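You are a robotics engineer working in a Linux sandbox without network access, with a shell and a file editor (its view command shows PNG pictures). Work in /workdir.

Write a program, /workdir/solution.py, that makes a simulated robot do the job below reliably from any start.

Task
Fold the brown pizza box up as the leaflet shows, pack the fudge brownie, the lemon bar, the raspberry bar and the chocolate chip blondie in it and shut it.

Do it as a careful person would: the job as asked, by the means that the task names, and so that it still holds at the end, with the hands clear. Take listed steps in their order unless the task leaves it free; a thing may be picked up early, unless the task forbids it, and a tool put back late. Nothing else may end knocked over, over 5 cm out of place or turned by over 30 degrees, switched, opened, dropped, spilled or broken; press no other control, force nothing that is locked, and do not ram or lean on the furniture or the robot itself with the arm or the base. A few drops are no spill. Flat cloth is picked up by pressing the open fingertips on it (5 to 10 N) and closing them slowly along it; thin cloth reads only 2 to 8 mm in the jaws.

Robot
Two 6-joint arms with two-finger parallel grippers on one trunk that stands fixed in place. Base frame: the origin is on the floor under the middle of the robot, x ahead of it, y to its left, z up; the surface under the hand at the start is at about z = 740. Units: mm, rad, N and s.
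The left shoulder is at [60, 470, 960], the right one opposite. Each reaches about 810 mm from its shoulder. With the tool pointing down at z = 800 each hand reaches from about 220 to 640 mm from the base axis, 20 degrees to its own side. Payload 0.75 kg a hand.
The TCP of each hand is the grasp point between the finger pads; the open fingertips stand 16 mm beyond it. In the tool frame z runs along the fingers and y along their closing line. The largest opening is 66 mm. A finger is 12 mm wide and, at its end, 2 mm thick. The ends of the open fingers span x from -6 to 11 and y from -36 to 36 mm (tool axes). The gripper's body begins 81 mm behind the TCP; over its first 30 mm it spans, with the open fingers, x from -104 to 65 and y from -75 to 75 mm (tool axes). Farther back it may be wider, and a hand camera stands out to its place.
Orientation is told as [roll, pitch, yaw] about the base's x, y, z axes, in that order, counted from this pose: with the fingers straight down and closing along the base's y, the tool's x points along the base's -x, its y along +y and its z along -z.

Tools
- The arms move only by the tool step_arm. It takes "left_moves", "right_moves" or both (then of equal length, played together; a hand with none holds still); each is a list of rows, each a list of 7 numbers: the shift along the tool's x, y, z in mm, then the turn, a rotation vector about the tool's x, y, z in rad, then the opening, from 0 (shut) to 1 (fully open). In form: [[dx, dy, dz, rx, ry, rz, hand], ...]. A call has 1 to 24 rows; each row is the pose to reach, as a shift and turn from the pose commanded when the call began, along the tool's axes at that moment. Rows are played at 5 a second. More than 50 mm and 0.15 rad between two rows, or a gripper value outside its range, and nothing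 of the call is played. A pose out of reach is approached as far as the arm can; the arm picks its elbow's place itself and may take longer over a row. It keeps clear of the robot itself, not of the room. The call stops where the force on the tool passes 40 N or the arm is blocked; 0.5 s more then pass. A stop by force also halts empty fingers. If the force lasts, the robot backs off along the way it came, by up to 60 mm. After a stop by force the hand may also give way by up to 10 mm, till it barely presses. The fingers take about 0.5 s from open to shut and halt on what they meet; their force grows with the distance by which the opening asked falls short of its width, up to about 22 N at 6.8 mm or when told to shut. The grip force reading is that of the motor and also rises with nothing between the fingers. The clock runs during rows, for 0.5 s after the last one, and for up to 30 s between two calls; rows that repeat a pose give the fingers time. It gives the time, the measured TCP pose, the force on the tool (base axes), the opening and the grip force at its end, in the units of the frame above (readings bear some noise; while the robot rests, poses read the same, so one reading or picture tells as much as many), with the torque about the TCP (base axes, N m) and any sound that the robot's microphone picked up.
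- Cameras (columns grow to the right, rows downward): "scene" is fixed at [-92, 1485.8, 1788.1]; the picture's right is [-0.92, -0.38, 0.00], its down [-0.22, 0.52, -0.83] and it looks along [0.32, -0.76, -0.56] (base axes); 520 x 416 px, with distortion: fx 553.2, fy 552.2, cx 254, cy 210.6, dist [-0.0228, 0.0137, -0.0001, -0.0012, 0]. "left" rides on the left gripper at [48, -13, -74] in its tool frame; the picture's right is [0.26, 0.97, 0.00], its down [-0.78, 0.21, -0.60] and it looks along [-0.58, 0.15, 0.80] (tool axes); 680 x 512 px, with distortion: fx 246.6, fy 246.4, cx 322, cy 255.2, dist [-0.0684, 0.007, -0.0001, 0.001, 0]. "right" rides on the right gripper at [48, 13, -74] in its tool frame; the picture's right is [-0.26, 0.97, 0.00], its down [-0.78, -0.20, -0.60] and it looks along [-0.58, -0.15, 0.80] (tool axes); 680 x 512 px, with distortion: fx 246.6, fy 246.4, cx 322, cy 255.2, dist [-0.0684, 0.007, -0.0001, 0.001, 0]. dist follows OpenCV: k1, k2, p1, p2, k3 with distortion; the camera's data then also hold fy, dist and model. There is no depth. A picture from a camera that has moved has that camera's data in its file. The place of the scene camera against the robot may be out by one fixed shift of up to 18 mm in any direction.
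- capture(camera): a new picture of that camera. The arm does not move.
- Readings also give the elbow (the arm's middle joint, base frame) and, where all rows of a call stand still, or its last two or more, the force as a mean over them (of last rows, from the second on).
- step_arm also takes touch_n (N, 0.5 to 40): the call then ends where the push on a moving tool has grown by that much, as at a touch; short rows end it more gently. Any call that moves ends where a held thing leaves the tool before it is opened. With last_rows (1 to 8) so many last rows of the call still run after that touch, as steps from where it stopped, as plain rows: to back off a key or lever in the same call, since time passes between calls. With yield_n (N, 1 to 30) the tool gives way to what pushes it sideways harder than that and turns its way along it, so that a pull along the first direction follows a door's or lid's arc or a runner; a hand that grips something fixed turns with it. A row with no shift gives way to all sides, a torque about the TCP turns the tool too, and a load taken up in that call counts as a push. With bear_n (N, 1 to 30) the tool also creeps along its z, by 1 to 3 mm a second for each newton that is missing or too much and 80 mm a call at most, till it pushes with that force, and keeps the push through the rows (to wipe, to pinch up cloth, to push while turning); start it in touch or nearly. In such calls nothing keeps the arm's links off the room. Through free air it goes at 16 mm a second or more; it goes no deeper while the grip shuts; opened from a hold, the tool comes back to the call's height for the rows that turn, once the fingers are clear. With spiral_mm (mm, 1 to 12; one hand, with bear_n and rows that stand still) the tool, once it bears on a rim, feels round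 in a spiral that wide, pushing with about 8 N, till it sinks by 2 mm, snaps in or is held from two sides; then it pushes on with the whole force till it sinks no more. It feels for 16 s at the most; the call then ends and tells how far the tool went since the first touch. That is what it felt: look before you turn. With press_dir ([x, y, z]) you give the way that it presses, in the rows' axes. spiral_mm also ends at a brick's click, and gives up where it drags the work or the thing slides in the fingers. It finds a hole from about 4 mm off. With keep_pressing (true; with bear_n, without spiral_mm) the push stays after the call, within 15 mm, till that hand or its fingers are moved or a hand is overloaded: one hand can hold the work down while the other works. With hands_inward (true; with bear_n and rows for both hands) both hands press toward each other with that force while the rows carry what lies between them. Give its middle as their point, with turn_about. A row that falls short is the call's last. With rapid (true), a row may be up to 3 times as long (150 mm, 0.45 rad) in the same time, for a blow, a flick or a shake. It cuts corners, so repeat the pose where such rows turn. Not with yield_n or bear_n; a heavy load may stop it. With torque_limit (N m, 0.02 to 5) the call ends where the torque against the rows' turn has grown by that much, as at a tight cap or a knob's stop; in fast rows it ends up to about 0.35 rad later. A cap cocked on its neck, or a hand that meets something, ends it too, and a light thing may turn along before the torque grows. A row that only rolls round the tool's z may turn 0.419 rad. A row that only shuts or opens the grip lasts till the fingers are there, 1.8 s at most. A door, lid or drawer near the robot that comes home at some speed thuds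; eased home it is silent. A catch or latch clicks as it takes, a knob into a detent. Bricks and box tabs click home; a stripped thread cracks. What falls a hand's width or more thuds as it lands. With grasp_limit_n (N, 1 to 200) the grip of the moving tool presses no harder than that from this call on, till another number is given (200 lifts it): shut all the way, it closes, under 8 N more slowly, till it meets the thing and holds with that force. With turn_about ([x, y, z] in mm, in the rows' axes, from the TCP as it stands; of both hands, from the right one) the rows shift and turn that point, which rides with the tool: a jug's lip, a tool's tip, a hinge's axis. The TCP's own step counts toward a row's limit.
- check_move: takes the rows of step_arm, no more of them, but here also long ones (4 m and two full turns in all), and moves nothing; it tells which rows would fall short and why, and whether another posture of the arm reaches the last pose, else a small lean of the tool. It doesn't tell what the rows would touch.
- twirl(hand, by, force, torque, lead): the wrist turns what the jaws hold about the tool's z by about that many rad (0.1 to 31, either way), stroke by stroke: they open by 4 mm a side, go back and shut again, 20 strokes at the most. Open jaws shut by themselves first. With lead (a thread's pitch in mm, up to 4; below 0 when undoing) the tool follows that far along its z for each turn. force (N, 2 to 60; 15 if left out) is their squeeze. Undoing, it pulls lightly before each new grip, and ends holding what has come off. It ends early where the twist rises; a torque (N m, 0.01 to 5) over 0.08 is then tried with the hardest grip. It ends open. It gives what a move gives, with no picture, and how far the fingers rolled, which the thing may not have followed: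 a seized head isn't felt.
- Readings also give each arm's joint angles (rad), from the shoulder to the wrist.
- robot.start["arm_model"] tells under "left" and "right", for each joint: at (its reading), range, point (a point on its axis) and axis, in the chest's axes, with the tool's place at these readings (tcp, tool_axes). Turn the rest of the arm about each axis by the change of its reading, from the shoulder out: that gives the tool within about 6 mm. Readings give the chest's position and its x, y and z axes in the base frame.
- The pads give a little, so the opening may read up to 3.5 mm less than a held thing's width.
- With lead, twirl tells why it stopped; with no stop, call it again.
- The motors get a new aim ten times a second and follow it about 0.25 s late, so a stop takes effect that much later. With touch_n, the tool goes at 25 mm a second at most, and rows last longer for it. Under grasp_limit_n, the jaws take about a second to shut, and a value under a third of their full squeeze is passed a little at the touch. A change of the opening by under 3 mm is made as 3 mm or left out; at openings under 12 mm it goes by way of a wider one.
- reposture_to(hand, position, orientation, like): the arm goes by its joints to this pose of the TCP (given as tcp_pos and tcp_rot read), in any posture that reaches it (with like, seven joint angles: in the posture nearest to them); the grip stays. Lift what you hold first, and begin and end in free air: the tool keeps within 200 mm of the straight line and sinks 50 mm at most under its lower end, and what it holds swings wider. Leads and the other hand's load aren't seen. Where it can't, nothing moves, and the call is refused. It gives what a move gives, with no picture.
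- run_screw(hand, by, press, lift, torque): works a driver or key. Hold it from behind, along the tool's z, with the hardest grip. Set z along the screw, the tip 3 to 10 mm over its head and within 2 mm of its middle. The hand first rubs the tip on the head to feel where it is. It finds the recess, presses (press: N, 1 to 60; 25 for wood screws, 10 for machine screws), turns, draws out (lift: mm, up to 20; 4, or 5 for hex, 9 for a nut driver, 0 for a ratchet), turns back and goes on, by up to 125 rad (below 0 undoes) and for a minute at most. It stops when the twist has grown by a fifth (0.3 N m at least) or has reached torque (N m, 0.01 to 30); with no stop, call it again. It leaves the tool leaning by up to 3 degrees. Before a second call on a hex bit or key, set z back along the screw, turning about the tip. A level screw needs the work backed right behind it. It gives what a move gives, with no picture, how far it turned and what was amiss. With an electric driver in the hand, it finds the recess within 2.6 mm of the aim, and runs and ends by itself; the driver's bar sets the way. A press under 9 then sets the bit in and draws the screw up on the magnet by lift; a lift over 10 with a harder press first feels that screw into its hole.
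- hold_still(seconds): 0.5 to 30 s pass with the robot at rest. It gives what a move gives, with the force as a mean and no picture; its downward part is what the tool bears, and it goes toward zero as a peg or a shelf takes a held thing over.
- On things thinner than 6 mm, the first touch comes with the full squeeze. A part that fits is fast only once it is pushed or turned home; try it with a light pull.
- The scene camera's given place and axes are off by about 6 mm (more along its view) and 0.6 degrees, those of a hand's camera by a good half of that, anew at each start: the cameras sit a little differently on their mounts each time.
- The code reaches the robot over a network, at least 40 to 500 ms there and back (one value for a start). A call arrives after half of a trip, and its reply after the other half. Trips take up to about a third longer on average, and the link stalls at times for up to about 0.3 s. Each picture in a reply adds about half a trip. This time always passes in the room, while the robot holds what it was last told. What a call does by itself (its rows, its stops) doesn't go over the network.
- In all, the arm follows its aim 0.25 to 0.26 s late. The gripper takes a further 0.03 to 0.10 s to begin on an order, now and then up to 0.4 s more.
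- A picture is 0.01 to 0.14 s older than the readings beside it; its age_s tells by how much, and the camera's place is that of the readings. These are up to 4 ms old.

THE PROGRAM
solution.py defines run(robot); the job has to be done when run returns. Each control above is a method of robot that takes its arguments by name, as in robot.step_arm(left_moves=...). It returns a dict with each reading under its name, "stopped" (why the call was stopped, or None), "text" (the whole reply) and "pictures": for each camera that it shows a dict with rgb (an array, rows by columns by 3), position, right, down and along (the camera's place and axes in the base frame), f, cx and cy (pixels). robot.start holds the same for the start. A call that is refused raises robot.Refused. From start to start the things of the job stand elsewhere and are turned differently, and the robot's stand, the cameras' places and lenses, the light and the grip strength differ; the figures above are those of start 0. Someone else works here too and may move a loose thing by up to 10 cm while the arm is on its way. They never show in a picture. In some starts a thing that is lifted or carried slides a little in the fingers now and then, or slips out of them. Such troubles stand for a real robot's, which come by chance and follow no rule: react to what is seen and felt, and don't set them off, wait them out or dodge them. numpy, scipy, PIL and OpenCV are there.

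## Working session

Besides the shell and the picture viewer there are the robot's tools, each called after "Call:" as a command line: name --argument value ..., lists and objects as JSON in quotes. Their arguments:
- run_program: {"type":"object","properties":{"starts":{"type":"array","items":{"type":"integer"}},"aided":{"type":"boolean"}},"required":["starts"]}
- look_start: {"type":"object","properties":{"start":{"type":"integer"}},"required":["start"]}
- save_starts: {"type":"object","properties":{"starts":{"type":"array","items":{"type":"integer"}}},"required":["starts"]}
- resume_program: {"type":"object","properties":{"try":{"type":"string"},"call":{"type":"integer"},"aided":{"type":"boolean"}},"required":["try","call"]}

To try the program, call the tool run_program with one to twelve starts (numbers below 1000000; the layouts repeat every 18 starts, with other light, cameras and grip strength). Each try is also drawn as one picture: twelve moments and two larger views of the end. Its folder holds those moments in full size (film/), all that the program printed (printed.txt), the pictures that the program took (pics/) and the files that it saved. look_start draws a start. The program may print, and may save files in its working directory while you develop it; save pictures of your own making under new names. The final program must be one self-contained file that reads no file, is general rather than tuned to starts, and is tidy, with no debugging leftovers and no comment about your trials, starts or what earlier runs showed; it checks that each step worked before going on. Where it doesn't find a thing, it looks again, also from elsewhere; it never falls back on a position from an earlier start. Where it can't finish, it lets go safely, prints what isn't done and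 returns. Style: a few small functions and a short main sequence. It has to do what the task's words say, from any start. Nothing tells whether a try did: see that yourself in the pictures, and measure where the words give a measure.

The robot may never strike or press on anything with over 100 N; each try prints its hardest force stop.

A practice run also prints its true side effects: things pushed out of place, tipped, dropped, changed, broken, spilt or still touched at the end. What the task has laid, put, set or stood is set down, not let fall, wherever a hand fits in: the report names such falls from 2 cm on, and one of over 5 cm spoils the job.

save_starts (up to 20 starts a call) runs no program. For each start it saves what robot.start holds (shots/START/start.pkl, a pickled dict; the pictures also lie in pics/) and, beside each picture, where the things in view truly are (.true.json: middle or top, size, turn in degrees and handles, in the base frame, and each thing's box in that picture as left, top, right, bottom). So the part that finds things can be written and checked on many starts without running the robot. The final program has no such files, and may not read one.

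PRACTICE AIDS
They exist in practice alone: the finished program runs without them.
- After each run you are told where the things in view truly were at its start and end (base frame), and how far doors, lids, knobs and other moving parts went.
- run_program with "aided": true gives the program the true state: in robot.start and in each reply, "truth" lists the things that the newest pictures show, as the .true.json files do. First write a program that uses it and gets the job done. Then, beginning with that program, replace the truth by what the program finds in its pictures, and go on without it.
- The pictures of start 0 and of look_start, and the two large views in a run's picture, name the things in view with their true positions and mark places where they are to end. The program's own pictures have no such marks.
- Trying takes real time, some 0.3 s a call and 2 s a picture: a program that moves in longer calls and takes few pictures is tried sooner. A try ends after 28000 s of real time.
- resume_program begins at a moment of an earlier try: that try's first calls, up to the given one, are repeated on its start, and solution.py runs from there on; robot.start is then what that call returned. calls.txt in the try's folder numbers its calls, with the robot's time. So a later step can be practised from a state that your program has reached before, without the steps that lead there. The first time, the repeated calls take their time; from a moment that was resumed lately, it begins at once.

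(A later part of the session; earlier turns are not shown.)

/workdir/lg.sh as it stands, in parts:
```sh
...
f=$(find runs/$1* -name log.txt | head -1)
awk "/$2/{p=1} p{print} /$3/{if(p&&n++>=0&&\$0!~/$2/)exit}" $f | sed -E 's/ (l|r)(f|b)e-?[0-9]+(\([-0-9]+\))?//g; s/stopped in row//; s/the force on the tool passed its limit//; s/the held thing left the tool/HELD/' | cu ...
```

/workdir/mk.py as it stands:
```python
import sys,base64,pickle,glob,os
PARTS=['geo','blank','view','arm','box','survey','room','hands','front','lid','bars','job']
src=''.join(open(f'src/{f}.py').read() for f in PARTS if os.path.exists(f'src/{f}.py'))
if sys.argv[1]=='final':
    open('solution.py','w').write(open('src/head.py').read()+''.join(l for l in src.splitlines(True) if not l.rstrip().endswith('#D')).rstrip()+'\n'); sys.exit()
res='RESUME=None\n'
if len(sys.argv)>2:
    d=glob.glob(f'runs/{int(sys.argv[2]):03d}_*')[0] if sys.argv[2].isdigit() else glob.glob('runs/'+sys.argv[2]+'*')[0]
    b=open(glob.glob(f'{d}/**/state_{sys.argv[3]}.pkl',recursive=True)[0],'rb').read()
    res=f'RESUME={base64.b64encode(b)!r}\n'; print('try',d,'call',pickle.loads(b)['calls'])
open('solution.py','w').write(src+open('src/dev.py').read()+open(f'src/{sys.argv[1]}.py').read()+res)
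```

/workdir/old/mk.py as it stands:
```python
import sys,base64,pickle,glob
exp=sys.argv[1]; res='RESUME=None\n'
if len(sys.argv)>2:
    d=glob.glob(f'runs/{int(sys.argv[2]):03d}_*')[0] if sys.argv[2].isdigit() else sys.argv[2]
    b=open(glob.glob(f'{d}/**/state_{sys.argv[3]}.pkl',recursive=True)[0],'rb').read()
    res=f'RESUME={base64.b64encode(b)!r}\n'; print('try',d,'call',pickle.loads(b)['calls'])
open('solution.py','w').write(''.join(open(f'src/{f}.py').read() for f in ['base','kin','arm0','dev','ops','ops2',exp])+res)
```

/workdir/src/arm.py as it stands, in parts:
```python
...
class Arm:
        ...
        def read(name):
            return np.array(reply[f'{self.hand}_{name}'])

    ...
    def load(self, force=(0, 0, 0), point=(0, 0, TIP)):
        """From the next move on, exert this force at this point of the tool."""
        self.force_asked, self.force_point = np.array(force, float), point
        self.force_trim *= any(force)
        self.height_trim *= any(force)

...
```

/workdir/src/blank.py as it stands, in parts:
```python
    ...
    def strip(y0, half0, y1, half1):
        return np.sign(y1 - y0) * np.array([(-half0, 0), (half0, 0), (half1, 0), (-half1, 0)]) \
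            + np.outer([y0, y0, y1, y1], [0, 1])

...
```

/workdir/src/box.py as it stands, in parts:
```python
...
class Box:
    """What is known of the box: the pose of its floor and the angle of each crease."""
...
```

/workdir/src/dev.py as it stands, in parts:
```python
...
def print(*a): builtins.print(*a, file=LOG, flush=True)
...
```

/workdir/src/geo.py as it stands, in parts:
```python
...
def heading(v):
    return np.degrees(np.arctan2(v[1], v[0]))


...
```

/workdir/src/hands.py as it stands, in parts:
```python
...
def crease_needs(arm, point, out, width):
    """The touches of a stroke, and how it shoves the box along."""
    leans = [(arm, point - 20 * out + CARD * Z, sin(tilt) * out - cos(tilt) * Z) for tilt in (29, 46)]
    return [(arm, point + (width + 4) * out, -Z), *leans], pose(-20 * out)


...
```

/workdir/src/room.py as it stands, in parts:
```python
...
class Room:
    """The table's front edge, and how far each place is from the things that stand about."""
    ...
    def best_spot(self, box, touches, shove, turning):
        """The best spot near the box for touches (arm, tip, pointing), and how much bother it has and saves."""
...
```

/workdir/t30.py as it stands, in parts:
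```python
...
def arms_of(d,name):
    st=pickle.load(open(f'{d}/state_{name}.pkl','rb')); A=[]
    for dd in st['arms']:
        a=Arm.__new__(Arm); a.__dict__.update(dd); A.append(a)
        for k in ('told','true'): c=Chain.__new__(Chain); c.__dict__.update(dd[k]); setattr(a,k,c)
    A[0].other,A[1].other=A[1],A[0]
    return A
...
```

View /workdir/v/z1.png

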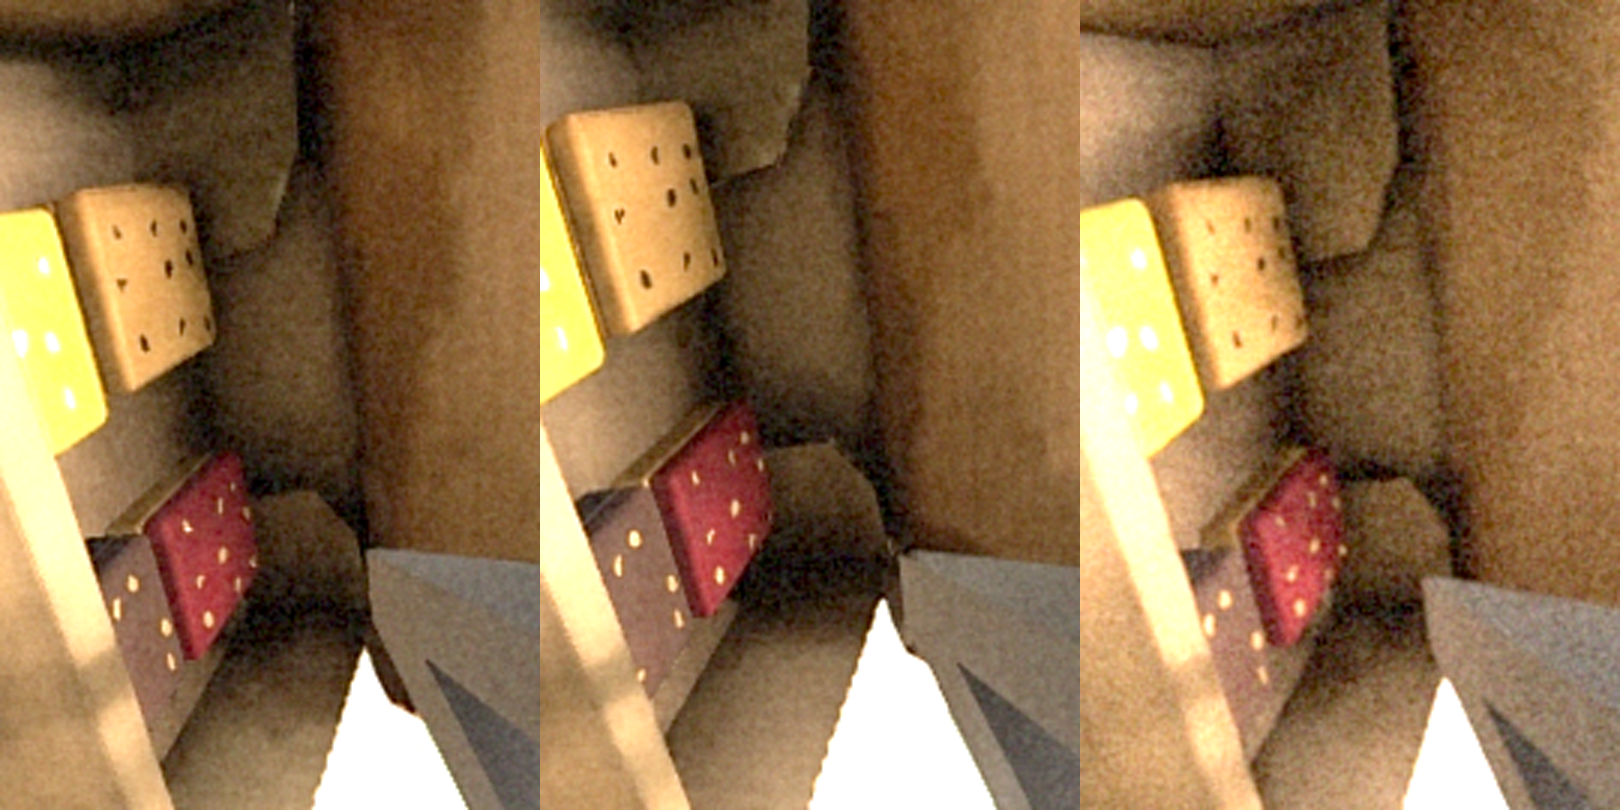

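```bash
cd /workdir; awk '/mark ready/{p=1} p{print}' runs/121_start30/log.txt | grep -v "^    \[\|^   !" | cut -c1-520 | tail -n +6 | head -40; echo; awk '/mark ready/{n++} n==2{print}' runs/121_start28/log.txt | grep -v "^    \[\|^   !" | cut -c1-2200 | head -2 | tail -1 | cut -c400-
```

```text
     s<0,-5,0,0>[g60 F2 lbe90,rbe90]
     s[g58 F6 ] s<-1,-3,0,0>[g58 F25 lw81] tipped<4,4,2,0>[g58 F34 lbe94,rbe94] caught[g66 F0 lbe101,rbe101] s<-2,-3,-1,0>[g58 F24 ] s[g58 F29 ] s[g58 F22 ] s[g58 F24 ] bent[g56 F1 ] s[g56 F26 lbe105,rbe105] s[g56 F29 lbe108,rbe109]
     s[g57 F7 ] in[g55 F-0 ] s<0,-9,0,0>[g58 F26 lbe91,rbe91] s[g58 F25 ] s[g58 F26 ] s[g58 F25 ]
     tipped<7,8,2,0>[g57 F8 lbe100,rbe100] caught[g66 F2 lbe90,rbe90] s<-4,-11,1,0>[g58 F19 ] s[g58 F22 ] s[g57 F25 lbe92,rbe92] s<2,3,0,0>[g57 F27 lbe98,rbe98] bent[g56 F1 ] s[g56 F30 lbe108,rbe108]
     s[g56 F4 rbe107]
     s[g57 F8 ] in[g57 F-1 ]
     s[g56 F3 lbe99,rbe98]
     s[g56 F2 lbe96,rbe96]
     s[g56 F3 ]
     s[g56 F2 ]
     s[g56 F2 ]
     s[g56 F2 ] down[g23 F-1 ]
     off[g23 F0 ] press<-1,-9,0,0>[g0 F8 ba88,lbe90,rbe90,li28] eased[g0 F-3 ba42,lbe87,li24]
1413 2752s  [439 193] -4 sh0.79 err [ 1.3 -0. ] -0.3 to90(80) in90(99) ba68(42) li-15(19) fl69(61) le92 lw86(80)
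   plan 0.2 7.7 [420. 220.] -5 -1
1418 2760s  [440 192] -3 sh0.79 err [ 2.1 -1. ] -0.2 to90(80) in90(99) ba37(42) li26(19) fl-11(61) le91 lw86(80)
     wall<-18,24,-4,0>[g2 F-2 ]
1429 2777s  [421 216] -7 sh0.81 err [ 1.2 -0.8] 0.2 to90(80) in90(99) ba39 li23(18) fl-17(61) le92 lw86(80)
1434 2785s  [421 217] -7 sh0.79 err [1. 0.] 0.3 to90(80) in90(99) ba41 li22(18) fl-18(61) le92 lw86(80)
== mark ready 1434 2785s
     s<3,-3,-1,0>[g58 F16 ba91,lbe91,rbe91,li40] s[g59 F23 lbe93,rbe93] s[g60 F34 lbe98,rbe98] s[g60 F33 lbe103,rbe103] tipped[g60 F32 lbe105,rbe105] caught<2,-5,0,0>[g66 F1 lw77] s[g59 F23 ] s[g59 F26 ] s[g60 F29 ] s[g60 F30 lbe108,rbe108] bent[g54 F3 ] s[g59 F32 rbe110] s[g59 F33 lbe112] s[g59 F32 ] in[g59 F2 ] s<-4,-6,0,0>[g60 F18 lbe108,rbe108,li51] s[g59 F16 lbe104,rbe104,li54] s[g59 F12 lbe102,rbe102,li57] s[g59 F8 lbe98,rbe98,li59] tipped<2,9,2,0>[g57 F3 lbe92,rbe92,li66] caught[g66 F2 le89,rbe90,lw17] s[g57
1503 2939s  [435 216] -8 sh0.68>0.68>0.68 err [3.7 0.6] -0.1 to90(78) in90(101) ba90 li88(91) fl81(89) le87 lw86(-19) rbe84(90)
== mark close_box 1505 2939s

6,2,0>[g57 F18 lbe100,rbe100] caught<0,-7,1,0>[g66 F2 lw71,lbe92,rbe92] s<-2,-4,0,0>[g57 F3 ] s[g58 F12 ] s<5,5,3,0>[g57 F15 lbe93,rbe93] s<3,4,0,0>[g57 F14 lbe101,rbe101] bent[g55 F2 ] s[g56 F17 lbe108,rbe108] s[g56 F19 lbe112,rbe113] s[g55 F19 ] in[g56 F1 ] s<-12,-19,-3,0>[g57 F6 li37,lbe90,rbe90] s[g57 F6 li36] s[g57 F1 li32] s[g57 F-0 li28] tipped<7,18,0,0>[g55 F1 li40,lbe97,rbe97] caught<-7,-21,-1,0>[g66 F0 li27,ba87,lbe89,rbe89] s[g57 F-1 ] s[g57 F-2 ] s<2,7,1,0>[g56 F-1 li31,ba90] s<4,9,2,0>[g56 F1 to79,in101,li40] bent[g55 F18 ] s<4,3,1,0>[g55 F1 to83,in97,lbe94,rbe94] s[g55 F3 lbe101,rbe101] s[g54 F6 lbe110,rbe110] in[g55 F18 ] s<-5,-12,-1,0>[g56 F6 lbe107,rbe107] s<-1,-10,1,0>[g57 F9 lbe93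,rbe93] s[g58 F23 ] s<2,-3,0,0>[g58 F27 ] s[g58 F32 ] s[g58 F32 ] down[g23 F0 ] off<3,-19,1,0>[g23 F-1 li23,ba70,lbe88,rbe88] press<-1,-46,0,0>[g0 F1 ba51,rbe86] eased[g0 F-2 ba44]
```

```bash
cd /workdir; cut -c1-260 runs/121_start29/log.txt | sed -E 's/the force on the tool passed its limit//' | head -30; echo ======; cut -c1-260 runs/121_start31/log.txt | sed -E 's/the force on the tool passed its limit//' | head -50
```

```text
misfit [1.3 1.1 1.1 2.2 3.1 3.1 1.5 0.8 1.2 3.2 0.6]
gauge [-5.8 -0.7  0.   0.   0.  -0.3]
== mark find_box 43 49s
   plan 0.3 22.7 [430. 190.] -17 0
46 52s  [401 149] -17 sh0.88 err [-0.  -0.3] 0.0 
69 77s  [431 188] -16 sh0.92 err [ 0.6 -0.8] -0.0 
72 81s  [431 189] -16 sh0.95 err [ 0.9 -0.6] -0.1 
     a8<5,-3,0,0>[g59 F27 le12] a24<3,-2,1,0>[g58 F27 le31] a46<6,-2,0,0>[g54 F26 le54]
   ! 107 ['stopped in row 2 (left hand):  at 40 N ; ']
113 131s LOST [431 188] -16 sh0.11>0.11>0.11 err [23.6 -6.8] -1.1 TILT58 le55(23)
116 135s LOST [431 188] -16 sh0.10>0.10>0.10 err [30.6 -7.8] -1.1 TILT65 le55(23)
119 138s LOST [431 188] -16 sh0.12>0.12>0.12 err [28.6 -5.8] -1.1 TILT65 le55(23)
Trouble: the box is not where it can be seen.
128 148s LOST [431 188] -16 sh0.03>0.03>0.03 err [28.6 -9.8] -2.1 TILT65 le55(23)
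131 152s LOST [431 188] -16 sh0.00>0.09>0.09 err [27.6 -7.8] -1.1 TILT65 le55(23)
134 155s LOST [431 188] -16 sh0.03>0.03>0.03 err [28.6 -5.8] -1.1 TILT65 le55(23)
Trouble: the box is not where it can be seen.
======
misfit [2.  2.4 1.3 1.9 3.8 2.2 0.9 0.6 0.9 0.8 0.8]
gauge [1.8 0.8 0.  0.  0.  0. ]
== mark find_box 43 53s
   plan 13.1 6.2 [330. 340.] -27 0
46 56s  [357 304] -27 sh0.89 err [-0.2 -0.2] 0.1 
69 82s  [328 346] -28 sh0.93 err [-0.1  0.2] 0.6 
72 87s  [328 346] -29 sh0.91 err [0.  0.2] 0.3 
     a8<-3,1,1,0>[g62 F26 ri13] a24<-6,4,0,0>[g59 F27 ri30]
   ! 107 ["left hand out of reach, : row 3 (row 3: the arm can't take that pose from this posture; short by 3.0 mm and 0.017 rad)"]
     a36<-2,3,0,0>[g42 F26 ri10]
   ! 108 ['stopped in row 1 (left hand):  at 49 N ; ']
     f46[g6 F30 ]
Trouble: the left hand cannot reach [409. 302. 770.].
   ! 112 ['stopped in row 2 (left hand):  at 44 N ; ']
121 151s  [305 359] -29 sh0.83 err [-0.5 -0.6] 0.3 ri0(10)
     a8[g60 F26 ri26] a24<-7,4,1,0>[g57 F30 ri45]
   ! 155 ['stopped in row 7 (left hand):  at 42 N ; ']
     a46<-13,8,0,0>[g39 F22 ri23] f46[g26 F30 ] f46[g14 F23 ] f46[g7 F22 ]
Trouble: the left hand cannot reach [417. 298. 772.].
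```

```bash
cd /workdir; cat src/front.py; for s in 19 21 25 26 28 30 32 34; do echo "== $s"; awk '/mark lock_front/{p=1} p{print} /mark fold_lid_flaps/{exit}' runs/121_start$s/log.txt | grep -o "f[0-9]*\(<[^>]*>\)\?\[[^]]*\(lw\|rw\)[^]]*\]\|[lr]w[0-9]*([0-9]*)\| [lr]w[0-9]* \|passed its limit at [0-9]*" | sed 's/passed its limit at /STOP/' | tr '\n' ' ' | cut -c1-420; echo; done
```

```text
# ---------------------------------------------------------------- the front wall
PROD = leaning(70, 80)


def crease_front(left, right, box):
    """Work the creases of the inner wall and of the front wall, so that they give when the wall is rolled."""
    crease(left, box, 'inner', 52.3, 82, 146)
    crease(left, box, 'front', 60, 46, 94)


def prod(box, y, z):
    """The shut right fingers coming from the front near the wall's left end, their lower corner at (y, z)."""
    return box.base @ at([-62, y, z], PROD, (11, 0, TIP))


def along_chain(y, links):
    """The point (y, z) that is reached from a crease at y by (length, angle from the table) links."""
    return np.array([y, CARD / 2]) + sum(length * np.array([np.sign(y) * cos(a), sin(a)]) for length, a in links)


def bear_on_wall(right, box, weight, rows=3, z=57):
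    """Press the front wall's top down and a little inward."""
    push = -weight * Z + min(7, 0.3 * weight) * box.base[:3, 1]
    right.press([(prod(box, -82, z), 0)] * rows, push, (15, 0, 0))
    trace(right, f'N{weight}')  #D


def stand_front(left, right, box):
    """Tip the front wall upright between the left jaws, and hand it over to the right fingers on its top."""
    jaws = look(left, box, [45, -96.5, 0], -Y, 130)
    right.go(right.T, 0)
    right.travel(prod(box, -190, 130))
    tilt, z = land(left, jaws, min(front_reach(box) + 4, 52), 66, 18)
    x = jaws.inner_x(left.T, 66)
    gap = 59.8 * sin(38) - x * cos(38) - 7
    for start, end in (((tilt, 66), (30, 66)), ((30, 66), (38, gap))):
        left.press([(jaws.inner(x, z, a, g), g) for a, g in steps(start, end, 8)], -18 * Z, jaws.tip(-60), grasp_limit_n=10)
        trace(left, f'a{end[0]}')  #D
    right.go(prod(box, -82, 85))
    right.go(prod(box, -82, 70), step=8)
    right.go(prod(box, -82, 63), step=3)
    for weight in (6, 13, 20):
        bear_on_wall(right, box, weight, z=61)
    left.load(-3 * Z)
    left.go(jaws.inner(x, z + 1, 38, 66), 66, step=3, rest=1)
    left.load()
    left.go(jaws.inner(x - 18, 18, 38, 66), step=6)
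    left.go(jaws.inner(x - 70, 90, 38, 66), step=14)
    trace(left, 'out')  #D
    return jaws


def roll_in(left, right, box, jaws):
    """Turn the inner wall down with the left hand while the right one presses its tabs into their slots.

    The crease on top is stiff. It gives a little more each time that the jaws ease off under the push.
    """
    # The outer fingertip's x and z and the opening, then the pushes that follow.
    keys = [((10, 100, 56), ()), ((10, 54, 56), (24,)), ((3, 49, 48), ()), ((3, 40, 43), (28,)), ((2.5, 30, 37), ()),
            ((2, 20, 24), (30,)), ((2, 15, 16), (30,))]
    keys += [((2, 15, 9.5), (33, 34, 34)), ((2, 15, 14.5), (34, 14))] * 7
    left.go(jaws.outer(10, 100, 0, 56), 56)
    clicks = right.clicks
    for (start, _), (end, weights) in zip(keys, keys[1:]):
        left.load(-2 * Z, jaws.tip(-40))
        path = [(jaws.outer(x, z, 0, gap), gap) for x, z, gap in steps(start, end, 5)]
        left.follow(path + path[-1:] * (5 if end[2] < 20 else 0), grasp_limit_n=14)
        trace(left, f'z{end[1]}')  #D
        if left.force[2] > 18:
            break
        for weight in weights:
            if right.clicks == clicks:
                bear_on_wall(right, box, weight, 8 if weight > 33 else 3)
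        if right.clicks > clicks:
            for weight in (20, 27, 27):
                bear_on_wall(right, box, weight, z=55)
            break
    right.load()
    right.go(prod(box, -82, 80), step=4)
    right.go(prod(box, -190, 130))
    left.load()
    left.go(left.T, 66, rest=2)
    left.rise(100)
    return right.clicks > clicks


def lock_front(left, right, box):
    """Stand the front wall up and roll the inner wall over till its tabs hold."""
    for _ in range(4):
        make_room(left, box, [(left, (45, -140, 0), -Z), (left, (45, -75, CARD), -sin(38) * Y - cos(38) * Z),
                              (right, (-62, -150, 110), PROD[:, 2]), (right, (-62, -80, 45), PROD[:, 2])])
        for sx, side in SIDES.items():
            if box[side] < 87:
                take_wall(left, box, sx)
        mark('square')  #D
        clicked = roll_in(left, right, box, stand_front(left, right, box))
        watch(right, box)
        for name, angle in (('front', 90), ('top', 88), ('inner', 90)) if clicked else (('front', 55), ('top', 25), ('inner', 85)):
            box.expect(name, angle, 4 if clicked else 15)
        look(left, box, [0, -96.5, 0], -Y, 130)
        if box['front'] > 82:
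            for name in ('front', 'top', 'inner', 'left', 'right', 'left front ear', 'right front ear'):
                box.expect(name, 90, 0.2)
            return
    raise Trouble('the front wall does not lock')


== 19
rw25(28) f46[g9 F14 rw140] f40[g19 F16 rw152] lw26(29) f46[g11 F24 lw142]  lw75  f40[g20 F22 lw150]  lw89   lw90  rw85(88)  lw90  rw82(88)  lw91  rw77(88) 

== 21
rw27(30) f46[g11 F17 rw136] f40[g20 F16 rw146] f40[g20 F17 rw152] STOP53 lw27(30) f46[g10 F22 lw135]  lw75  f40[g21 F22 lw148]  lw88  lw86(88) lw85(88)  lw87  lw85(88) rw85(88)  lw87  

== 25
rw25(28) f46[g11 F5 rw134] f40[g19 F15 rw152] STOP46 lw24(27) f46[g11 F23 lw143]  lw78  f40[g20 F22 lw149] lw82(90) lw87(90) lw87(90) rw83(87)  lw88  rw81(87) 

== 26
f46[g12 F20 rw136] f40[g21 F18 rw149] lw23(28) f46[g10 F23 lw139]  lw76  f40[g20 F24 lw146]  lw81  f40[g20 F22 lw149]  lw82   lw84  rw86(89)  lw84  rw85(89)  lw85  rw86(89) 

== 28
rw24(28) f46[g14 F11 rw136] f40[g20 F22 rw153] STOP43  lw26  f46[g11 F24 lw143]  lw79  f40[g20 F21 lw150] lw82(89) lw86(89) lw85(89) lw85(89) 

== 30
rw26(29) f46[g10 F19 rw137] f40[g20 F18 rw153] lw26(30) f46[g10 F30 lw142]  lw81  f40[g19 F20 lw153] lw83(89) lw84(89) lw86(89)  lw87  lw86(89) lw86(89) 

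== 32
rw24(27) f46[g11 F21 rw148] f40[g20 F19 rw153] rw83(91) rw85(91) STOP46 lw23(27) rw87(91) f46[g11 F23 lw146] lw78(81) f40[g20 F23 lw154]  lw90   lw92  rw88(91)  lw92  rw88(91)  lw94  rw84(91) 

== 34
f46[g11 F14 rw137] f40[g19 F15 rw152] rw90(87) lw27(30) f46[g10 F22 lw138]  lw76  f40[g21 F22 lw150] lw83(91) lw87(91) STOP55 lw87(90)  lw88  
```

```bash
cd /workdir; ls runs/121_start29/film runs/121_start29/pics | tr '\n' ' ' | sed 's/[0-9]*_[a-z]*.json//g'; sed -n 100,114p runs/121_start29/calls.txt | tr '\n' ';'; python - <<'E'
import cv2, glob, numpy as np
fs = sorted(glob.glob('runs/121_start29/film/*.png'))
ims = [cv2.imread(f) for f in fs[-6:]]
cv2.imwrite('v/z2.png', np.vstack([np.hstack(ims[:3]), np.hstack(ims[3:])]))
print(fs[-6:])
E
```

```text
runs/121_start29/film: 00_0s.png 01_13s.png 02_26s.png 03_44s.png 04_54s.png 05_70s.png 06_81s.png 07_98s.png 08_109s.png 09_129s.png 10_146s.png 11_164s.png  runs/121_start29/pics:  000_left.png  000_right.png  000_scene.png  002_scene.png  005_left.png  009_left.png  012_left.png  016_left.png  019_left.png  023_left.png  026_left.png  030_right.png  033_right.png  037_right.png  041_right.png  044_right.png  048_right.png  053_left.png  054_right.png  081_left.png  082_right.png  084_left.png  086_right.png  134_left.png  135_right.png  137_left.png  138_right.png  141_left.png  142_right.png  151_left.png  152_right.png  154_left.png  155_right.png  158_left.png  159_right.png 100 115.5 s step_arm;101 116.4 s step_arm;102 117.2 s step_arm;103 118.0 s step_arm;104 119.9 s step_arm;105 122.3 s step_arm;106 124.3 s step_arm;107 125.4 s step_arm;108 126.4 s step_arm;109 127.4 s step_arm;110 129.2 s step_arm;111 131.3 s step_arm;112 131.4 s capture;113 131.7 s capture;114 134.7 s step_arm;['runs/121_start29/film/06_81s.png',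 'runs/121_start29/film/07_98s.png', 'runs/121_start29/film/08_109s.png', 'runs/121_start29/film/09_129s.png', 'runs/121_start29/film/10_146s.png', 'runs/121_start29/film/11_164s.png']
```

View /workdir/v/z2.png

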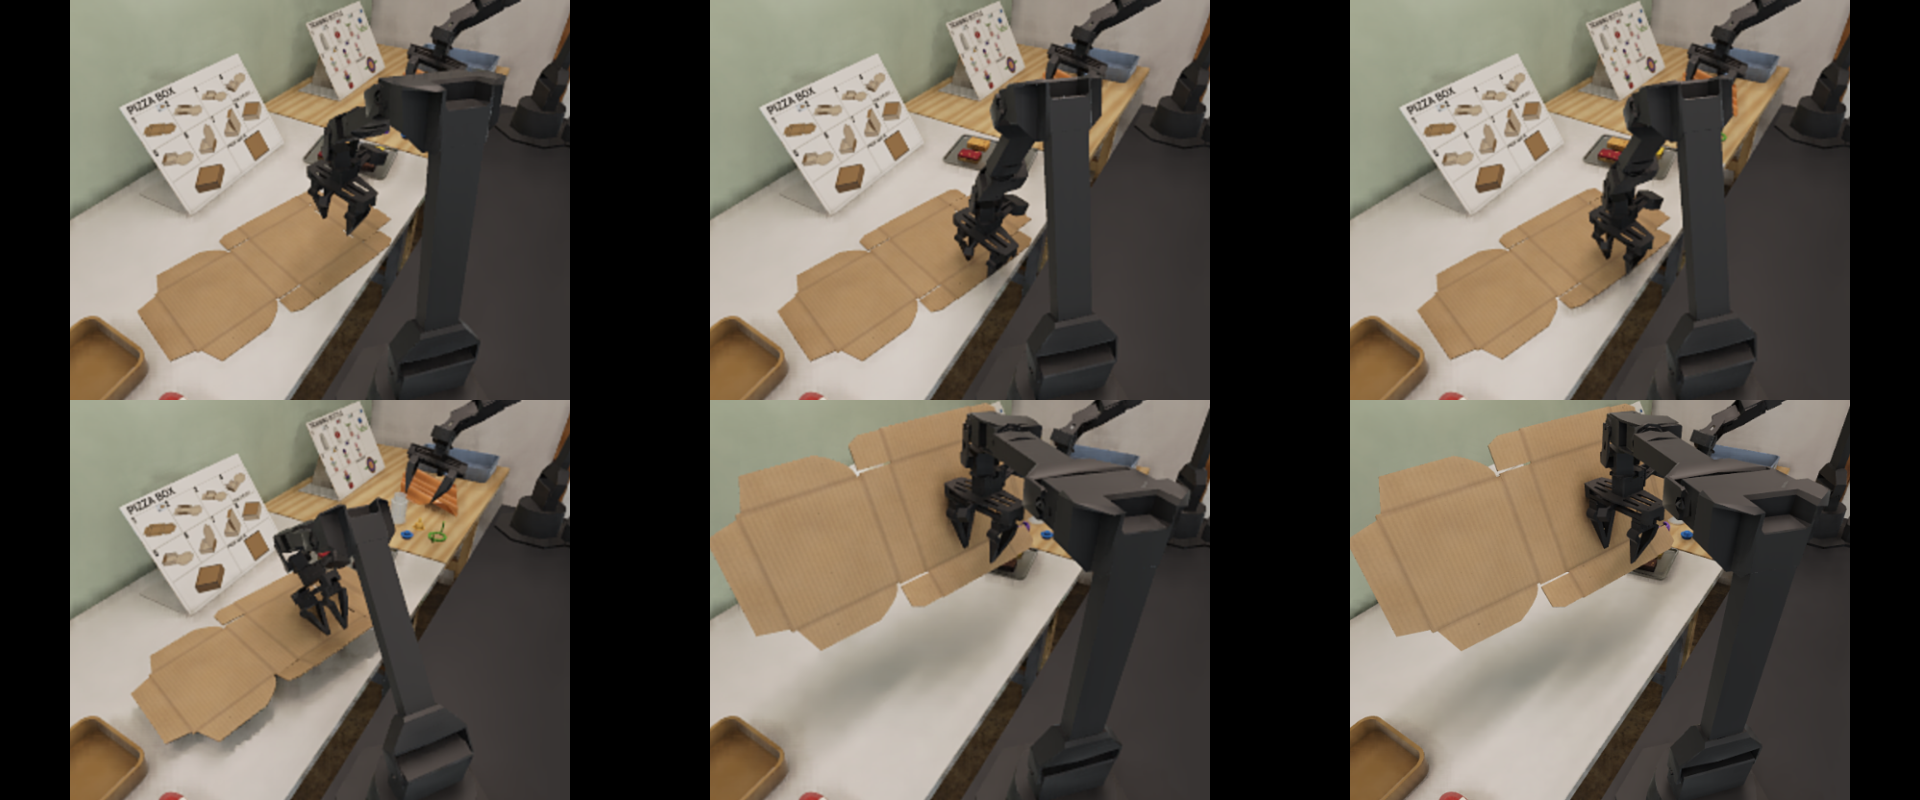

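```bash
cd /workdir; python - <<'E'
import cv2, numpy as np
ims = [cv2.imread(f'runs/121_start29/pics/{n}.png') for n in ('134_left', '141_left', '135_right')]
ims = [(np.clip(i / 255 * 1.6, 0, 1) ** 0.8 * 255).astype(np.uint8) for i in ims]
cv2.imwrite('v/z3.png', np.hstack(ims))
E
```

```text
(no output)
```

View /workdir/v/z3.png

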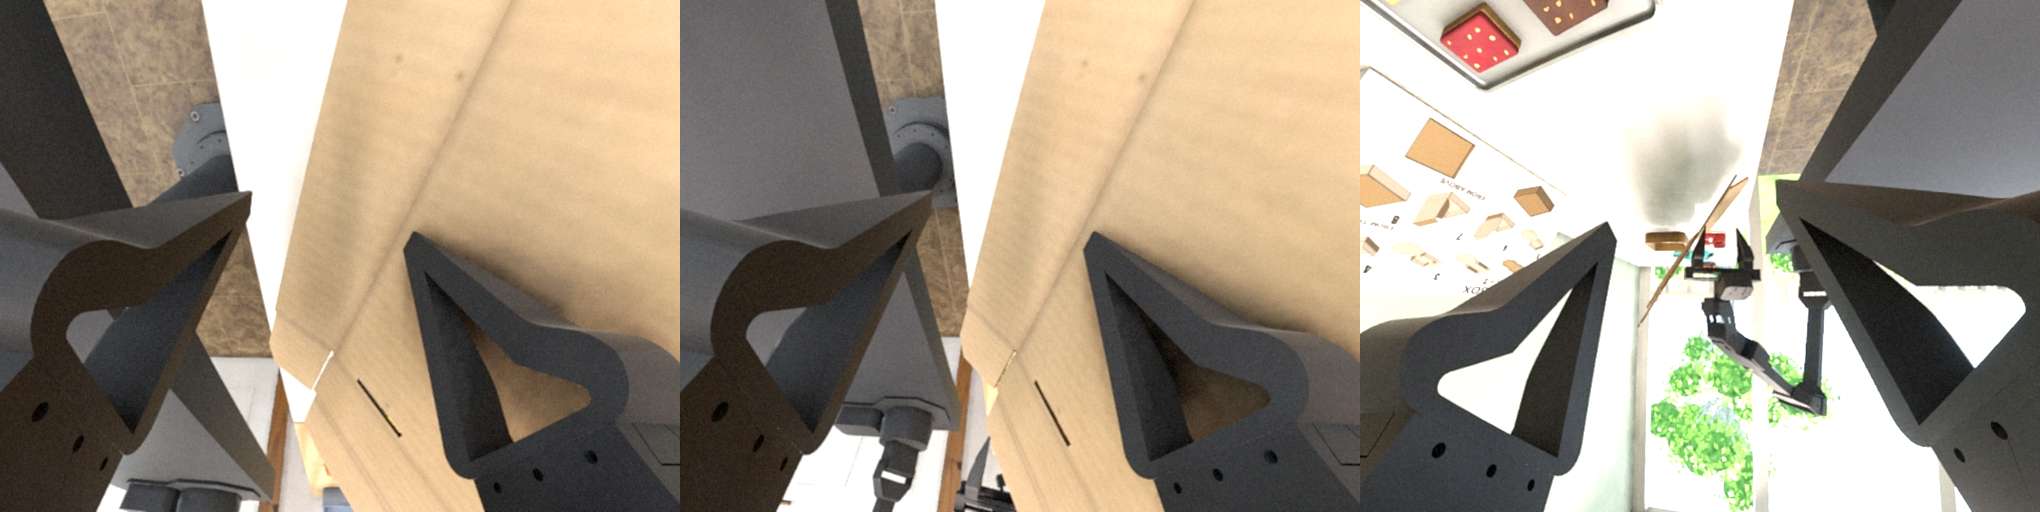

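```bash
cd /workdir; cat > t35.py <<'E'
import sys, re, glob
for f in sorted(glob.glob(f'runs/{sys.argv[1]}_start*/log.txt')):
    L = open(f).read().split('\n'); stage = ''
    print(f.split('/')[1])
    for i, l in enumerate(L):
        if l.startswith('== mark'): stage = l.split()[2]
        if stage == 'ready' and len(sys.argv) < 3: break
        if 'passed its limit' in l or 'out of reach' in l or 'blocked' in l or l.startswith('Trouble'):
            pre = re.findall(r'\S+\[[^\]]*\]', L[i - 1]) if not L[i - 1].startswith('   !') else ['^']
            post = re.findall(r'\S+\[[^\]]*\]', L[i + 1]) if not L[i + 1].startswith('   !') else ['v']
            what = re.sub(r"stopped in |the force on the tool passed its limit |[\[\]';]| hand", '', l.strip())[:60]
            print('  ', stage, '|', pre[-1][:40] if pre else 'look', '|', what, '|', post[0][:40] if post else 'look')
E
python t35.py 121
```

```text
121_start19
   raise_lid | grip36.8/0.1[g37 F0 ] | Trouble: rounds. | look
   raise_lid | grip36.5/0.8[g36 F0 ] | Trouble: rounds. | look
121_start21
   lock_front | look | ! 859 row 1 (left): at 53 N   | a8[g55 F28 lw14]
121_start25
   lock_front | look | ! 848 row 2 (left): at 46 N   | a8[g54 F28 lw14]
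121_start26
   raise_lid | look | Trouble: the right cannot reach  416. -318.  790.. | v
   raise_lid | look | ! 1153 "right out of reach, : row 2 (row 2: the arm cant tak | look
   raise_lid | look | Trouble: the right cannot reach  416. -318.  790.. | v
   raise_lid | look | ! 1202 "right out of reach, : row 2 (row 2: the arm cant tak | look
121_start28
   fold_ears | a38<-1,3,0,0>[g54 F28 fr75,rfe84] | ! 556 row 6 (left): at 40 N   | f38[g50 F5 in85,ri77]
   lock_front | look | ! 810 row 4 (left): at 43 N   | a8[g55 F26 lw14]
121_start29
   find_box | a46<6,-2,0,0>[g54 F26 le54] | ! 107 row 2 (left): at 40 N   | look
   find_box | look | Trouble: the box is not where it can be seen. | look
   find_box | look | Trouble: the box is not where it can be seen. | look
121_start30
121_start31
   find_box | a24<-6,4,0,0>[g59 F27 ri30] | ! 107 "left out of reach, : row 3 (row 3: the arm cant take  | a36<-2,3,0,0>[g42 F26 ri10]
   find_box | a36<-2,3,0,0>[g42 F26 ri10] | ! 108 row 1 (left): at 49 N   | f46[g6 F30 ]
   find_box | f46[g6 F30 ] | Trouble: the left cannot reach 409. 302. 770.. | v
   find_box | look | ! 112 row 2 (left): at 44 N   | look
   find_box | a24<-7,4,1,0>[g57 F30 ri45] | ! 155 row 7 (left): at 42 N   | a46<-13,8,0,0>[g39 F22 ri23]
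   find_box | f46[g7 F22 ] | Trouble: the left cannot reach 417. 298. 772.. | look
121_start32
   find_box | look | ! 156 "left out of reach, : row 6 (row 6: the arm cant take  | v
   find_box | ^ | ! 157 row 2 (left): at 52 N   | f35<-8,4,-1,0>[g22 F18 rfe-4,ri138,rbe-4
   find_box | look | ! 201 row 2 (left): at 48 N   | a8[g60 F27 le13]
   lock_front | look | ! 819 row 1 (left): at 46 N   | a8[g53 F29 lw14]
   raise_lid | grip38.9/20.1[g39 F-0 ] | Trouble: the left cannot carry the bar that far. | look
121_start34
   crease_front | look | ! 627 "left out of reach, : row 3 (row 3: the arm would meet | wall[g2 F0 le92,lfe90]
   lock_front | look | ! 930 row 1 (left): at 55 N   | a8[g55 F28 fl14]
```

```bash
cd /workdir; for s in 21:859 25:848 28:810 32:201 32:819 34:930; do n=${s#*:}; grep -B1 -A1 "! $n " runs/121_start${s%:*}/log.txt | cut -c1-150; sed -n "$((n-12)),$((n+6))p" runs/121_start${s%:*}/calls.txt | awk '{printf "%s:%.1f%s ", $1, $2-p, substr($4,1,1); p=$2}'; echo; done; grep -B3 -A3 "! 156 " runs/121_start32/log.txt | cut -c1-220
```

```text
842 1667s  [512 150] 5 sh0.91 err [ 1.1 -0.2] 0.4 le91 lbe83 rbe85 rw88
   ! 859 ['stopped in row 1 (left hand): the force on the tool passed its limit at 53 N ; ']
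     a8[g55 F28 lw14] a24<5,0,0,0>[g53 F27 lw35] a46<5,0,0,0>[g48 F28 lw62]
847:1676.1s 848:1.3s 849:1.3s 850:1.3s 851:1.3s 852:1.4s 853:1.3s 854:1.3s 855:2.4s 856:1.7s 857:1.7s 858:1.5s 859:1.1s 860:1.6s 861:1.9s 862:1.8s 863:1.7s 864:1.7s 865:1.8s 
831 1350s  [493 134] 1 sh0.89 err [ 0.2 -0.6] 0.0 to90(79) in90(100) le88(91) lbe81 ri92 rbe84 rw87
   ! 848 ['stopped in row 2 (left hand): the force on the tool passed its limit at 46 N ; ']
     a8[g54 F28 lw14] a24<4,-1,0,0>[g52 F26 lw34] a46<4,0,0,0>[g48 F27 lw61]
836:1356.8s 837:1.0s 838:0.9s 839:1.0s 840:1.0s 841:1.0s 842:1.0s 843:1.0s 844:6.3s 845:1.4s 846:1.4s 847:1.2s 848:0.8s 849:1.2s 850:1.5s 851:1.9s 852:1.4s 853:1.4s 854:1.4s 
796 1360s  [502  83] 21 sh0.92 err [0.7 0.7] 0.2 to90(78) in90(101) le91 lbe84 rbe86 rw90
   ! 810 ['stopped in row 4 (left hand): the force on the tool passed its limit at 43 N ; ']
     a8[g55 F26 lw14] a24<3,1,0,0>[g53 F28 lw35] a46<5,1,0,0>[g49 F26 lw62]
798:1363.0r 799:1.9s 800:1.2s 801:1.1s 802:1.0s 803:1.0s 804:1.1s 805:1.0s 806:1.0s 807:1.1s 808:1.0s 809:1.7s 810:1.7s 811:1.5s 812:1.2s 813:1.4s 814:1.4s 815:1.7s 816:1.9s 
183 245s  [458 312] 4 sh0.93 err [-0.7  0.5] 0.4 ri86 rfe-7 rbe-8(-4)
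   ! 201 ['stopped in row 2 (left hand): the force on the tool passed its limit at 48 N ; ']
     a8[g60 F27 le13] a24[g57 F29 le31]
189:252.2s 190:1.0s 191:1.0s 192:1.0s 193:0.9s 194:1.1s 195:1.0s 196:0.9s 197:1.6s 198:1.3s 199:1.4s 200:1.2s 201:0.9s 202:1.1s 203:1.6s 204:1.3s 205:1.4s 206:1.4s 207:1.8s 
803 1275s  [371 329] -28 sh0.86 err [ 0.4 -0.5] 0.7 to90(79) in90(100) lbe88(84) ri94 rbe79(83) rw85(91)
   ! 819 ['stopped in row 1 (left hand): the force on the tool passed its limit at 46 N ; ']
     a8[g53 F29 lw14] a24[g52 F27 lw34] a46<3,-2,-1,0>[g48 F26 lw61]
807:1279.7s 808:0.9s 809:1.0s 810:1.0s 811:0.9s 812:1.0s 813:0.9s 814:1.0s 815:1.6s 816:1.3s 817:1.4s 818:1.1s 819:0.8s 820:1.1s 821:1.6s 822:1.5s 823:1.3s 824:1.4s 825:1.9s 
913 1795s  [492  71] 19 sh0.95 err [0.3 1.2] 0.7 to90(81) in90(98) le92 lbe82 lw87(91) ri92 rbe86(82) rw86
   ! 930 ['stopped in row 1 (left hand): the force on the tool passed its limit at 55 N ; ']
     a8[g55 F28 fl14] a24[g53 F25 fl36] a46<1,-4,0,0>[g49 F24 fl63]
918:1803.4s 919:1.3s 920:1.3s 921:1.2s 922:1.3s 923:1.3s 924:1.3s 925:1.2s 926:1.9s 927:1.7s 928:1.6s 929:1.5s 930:1.1s 931:2.0s 932:1.8s 933:1.7s 934:1.7s 935:1.7s 936:1.6s 
   ! 133 ['stopped in row 7 (left hand): the held thing left the tool; ']
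     a46<-3,1,0,0>[g32 F8 ri105] f46[g24 F25 ri113] f46[g11 F26 ri128] f46[g6 F18 rfe-6,ri138,rbe-6]
143 173s  [316 326] -15 sh0.79 err [-0.4 -0.5] -0.1 ri76
   ! 156 ["left hand out of reach, : row 6 (row 6: the arm can't take that pose from this posture; short by 4.0 mm and 0.07 rad)"]
   ! 157 ['stopped in row 2 (left hand): the force on the tool passed its limit at 52 N ; ']
     f35<-8,4,-1,0>[g22 F18 rfe-4,ri138,rbe-4]
166 225s  [319 326] -16 sh0.79 err [ 1.9 -1.1] 0.2 ri87 rfe-3 rbe-4
```

```bash
cd /workdir; cat dry.py | head -50; cat t30.py | head -30; ls -d runs/*/state_find_box.pkl | sed 's/runs.//; s/.state.*//' | tr '\n' ' '
```

```text
"""python dry.py : runs the built solution.py (with RESUME) against a kinematic mock; prints reach/wrist margins."""
import sys,numpy as np
G={'__name__':'sol'}; exec(open('solution.py').read(),G); globals().update({k:G[k] for k in ('pose','Rot','DOWN','inv','xf','Z','norm')})
class Mock:
    Refused=type('Refused',(Exception,),{}); start={}; t=0; worst={}
    def reply(s,text=''):
        r=dict(stopped=None,text=text,time_s=s.t)
        for a in (G['L'],G['R']):
            T=a.told.tool(a.q); h=a.hand
            r.update({h+'_tcp_pos':T[:3,3],h+'_tcp_rot':Rot.from_matrix(T[:3,:3]@DOWN).as_euler('xyz'),h+'_joint angles':np.insert(a.q,2,0),h+'_contact_force':-a.force_asked,h+'_moment':np.zeros(3),h+'_finger_gap':a.opening or 41,h+'_grasp_force':2})
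            if s.last.get(h) is None or norm(s.last[h]-a.q)>1e-4:
                s.last[h]=a.q.copy()
                if '-v' in sys.argv: print(f'  {h[0]} tip',xf(inv(G['box'].base)@a.T,(0,0,16)).round(),'wrist',xf(a.T,(0,0,-200)).round(),'q',np.degrees(a.q).round())
        return r
    last={}
    def step_arm(s,**k):
        rows=k.get('left_moves') or k.get('right_moves'); s.t+=len(rows)*0.2+0.7
        assert len(rows)<=24
        return s.reply('click' if 'click' in sys.argv and len(rows)==24 else '')
    def reposture_to(s,**k): s.t+=3; return s.reply()
    def hold_still(s,seconds): s.t+=seconds; return s.reply()
    def capture(s,camera): return {}
G['Arm'].view=lambda s:None
G['likeliest']=lambda v,b,st:(90,66,105)
G['Box'].locate=lambda s,*a:True
G['compare']=lambda *a:None
G['trace']=lambda *a:None
G['mark']=lambda n:print('mark',n,Mock.t)
G['run'](Mock())
from offv import *
def arms_of(d,name):
    st=pickle.load(open(f'{d}/state_{name}.pkl','rb')); A=[]
    for dd in st['arms']:
        a=Arm.__new__(Arm); a.__dict__.update(dd); A.append(a)
        for k in ('told','true'): c=Chain.__new__(Chain); c.__dict__.update(dd[k]); setattr(a,k,c)
    A[0].other,A[1].other=A[1],A[0]
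    return A
if __name__=='__main__':
    L,R=arms_of('runs/107_start23','raise_lid')
    print(L.true.point[1])
    for p in ((275,-30),(280,-30),(308,-32),(340,-10)):
      for yaw in (16,18,20,22,24):
        pp=np.array([*p,BAR_TOP]); s,tw,tl=best_grip(L,pp,yaw,(0,8,15))
        T=gripping(pp,tw,tl,40)@pose(-85*Z); q=L.posture(T)
        print(p,round(s,1),tw,tl,T[:3,3],None if q is None else np.degrees(q))
106_start0 106_start4 106_start9 107_start18 107_start20 107_start23 107_start24 107_start33 107_start35 121_start19 121_start21 121_start25 121_start26 121_start28 121_start29 121_start30 121_start31 121_start32 121_start34 
```

```bash
cd /workdir; python mk.py e1 >/dev/null; cat offv.py | head -12; cat > t36.py <<'E'
from t30 import *
import glob
def state(d, name):
    st = pickle.load(open(f'{d}/state_{name}.pkl', 'rb')); b = Box(); b.__dict__.update(st['box']); r = Room.__new__(Room); r.__dict__.update(b.room); b.room = r
    return b, arms_of(d, name)
if __name__ == '__main__':
  for f in sorted(glob.glob('runs/*/state_find_box.pkl'), key=lambda f: int(f.split('start')[1].split('/')[0]) % 18):
    d = os.path.dirname(f); b, (L, R) = state(d, 'find_box'); line = f"{int(d.split('start')[1]) % 18:2d} ({b.base[0,3]:.0f},{b.base[1,3]:.0f},{b.yaw:.0f}) edge {b.room.edge:.0f}"
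    for sx in (-1, 1):
        touches, shove = crease_needs(L, sx * 91.4 * X, sx * X, 53)
        for turning in (0, 1):
            spot, left, saved = b.room.best_spot(b, touches + [(L, (0, 35, 24), -Z)], shove, turning)
            line += f" | {'LR'[sx > 0]}{turning} {left:5.1f} ({spot[0,3]:.0f},{spot[1,3]:.0f},{heading(spot[:3,0]):.0f})"
    sys.stdout.write(line + '\n')
E
sed -i '1a import os, sys' t36.py; python t36.py
```

```text
import pickle,glob,json,time,sys,os
from PIL import Image
for f in ('geo','blank','view','arm','box','survey','room','hands','front','lid','bars'):
    if os.path.exists(f'/workdir/src/{f}.py'): exec(open(f'/workdir/src/{f}.py').read())
np.set_printoptions(precision=1,suppress=True,linewidth=220)
from tools import load,sheet
def draw(v,frames,angles,scale=1.5,reach=3):
    im=cv2.resize(np.clip(v.rgb*210,0,255).astype(np.uint8),None,fx=scale,fy=scale,interpolation=cv2.INTER_CUBIC)
    i,p,n,o,off,top=v.matches(frames,angles,np.ones(len(BLANK.owner),bool),reach)
    for u,oo,t in zip(v.pixels(p),o,top):
        c=(255,0,0) if t<0.25 else (0,200,0) if oo else (0,80,255)
        cv2.circle(im,tuple((((u+0.5)*scale-0.5)*8).round().astype(int)),12,c,-1,cv2.LINE_AA,3)
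 0 (457,196,16) edge 204 | L0   0.1 (440,190,16) | L1   0.1 (440,190,15) | R0   0.1 (440,210,16) | R1   0.1 (440,210,16)
 0 (457,196,16) edge 204 | L0   0.1 (440,200,16) | L1   0.1 (440,190,15) | R0   0.1 (440,210,16) | R1   0.1 (440,210,16)
 1 (426,279,-5) edge 208 | L0   9.4 (420,240,-5) | L1   4.0 (420,260,0) | R0   4.2 (320,270,-5) | R1   0.8 (400,280,15)
 2 (361,124,1) edge 204 | L0   2.0 (420,150,1) | L1   0.5 (430,150,15) | R0   0.0 (360,130,1) | R1   0.0 (360,130,1)
 3 (511,310,-4) edge 304 | L0   0.2 (490,300,-4) | L1   0.1 (490,300,-5) | R0   1.5 (360,180,-4) | R1   0.6 (460,290,15)
 4 (348,160,-21) edge 196 | L0   1.4 (410,200,-21) | L1   0.7 (430,190,-5) | R0   2.5 (320,150,-21) | R1   0.5 (330,160,-5)
 5 (339,282,11) edge 212 | L0   0.6 (430,280,11) | L1   0.5 (420,290,20) | R0   0.2 (340,250,11) | R1   0.2 (340,270,15)
 6 (441,94,-19) edge 252 | L0   0.6 (420,180,-19) | L1   0.6 (420,180,-19) | R0   1.4 (320,120,-19) | R1   0.8 (370,160,-5)
 7 (464,197,-18) edge 308 | L0   4.9 (470,220,-18) | L1   1.1 (470,210,15) | R0   1.6 (320,120,-18) | R1   0.7 (400,190,0)
 8 (337,159,12) edge 204 | L0   2.9 (410,130,12) | L1   2.3 (420,140,10) | R0   0.0 (337,159,12) | R1   0.0 (337,159,12)
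 9 (460,211,9) edge 256 | L0   0.1 (460,220,9) | L1   0.1 (460,220,9) | R0   0.3 (430,240,9) | R1   0.3 (430,240,9)
10 (410,229,-10) edge 204 | L0   0.1 (430,230,-10) | L1   0.1 (430,230,-10) | R0   1.0 (370,160,-10) | R1   0.4 (400,190,0)
11 (401,149,-17) edge 260 | L0   0.3 (430,190,-17) | L1   0.3 (420,180,-20) | R0   0.8 (320,120,-17) | R1   0.4 (370,150,-5)
12 (514,284,-3) edge 260 | L0   0.2 (490,290,-3) | L1   0.1 (490,290,-5) | R0   2.6 (420,230,-3) | R1   0.6 (460,280,15)
13 (357,304,-27) edge 200 | L0  29.2 (450,300,-27) | L1   1.7 (430,330,25) | R0  13.1 (330,340,-27) | R1   1.6 (370,310,25)
14 (393,294,-14) edge 200 | L0  16.6 (440,290,-14) | L1   1.7 (410,320,25) | R0  10.5 (330,320,-14) | R1   1.2 (430,310,20)
15 (376,134,34) edge 196 | L0   2.3 (390,190,34) | L1   2.3 (390,190,34) | R0   0.2 (390,150,34) | R1   0.2 (390,150,34)
16 (406,156,25) edge 208 | L0   1.2 (410,100,25) | L1   1.2 (410,100,25) | R0   0.0 (406,156,25) | R1   0.0 (406,156,25)
17 (566,301,-0) edge 308 | L0   0.5 (490,290,-0) | L1   0.4 (490,300,-10) | R0   2.2 (430,240,-0) | R1   0.8 (470,280,20)
```

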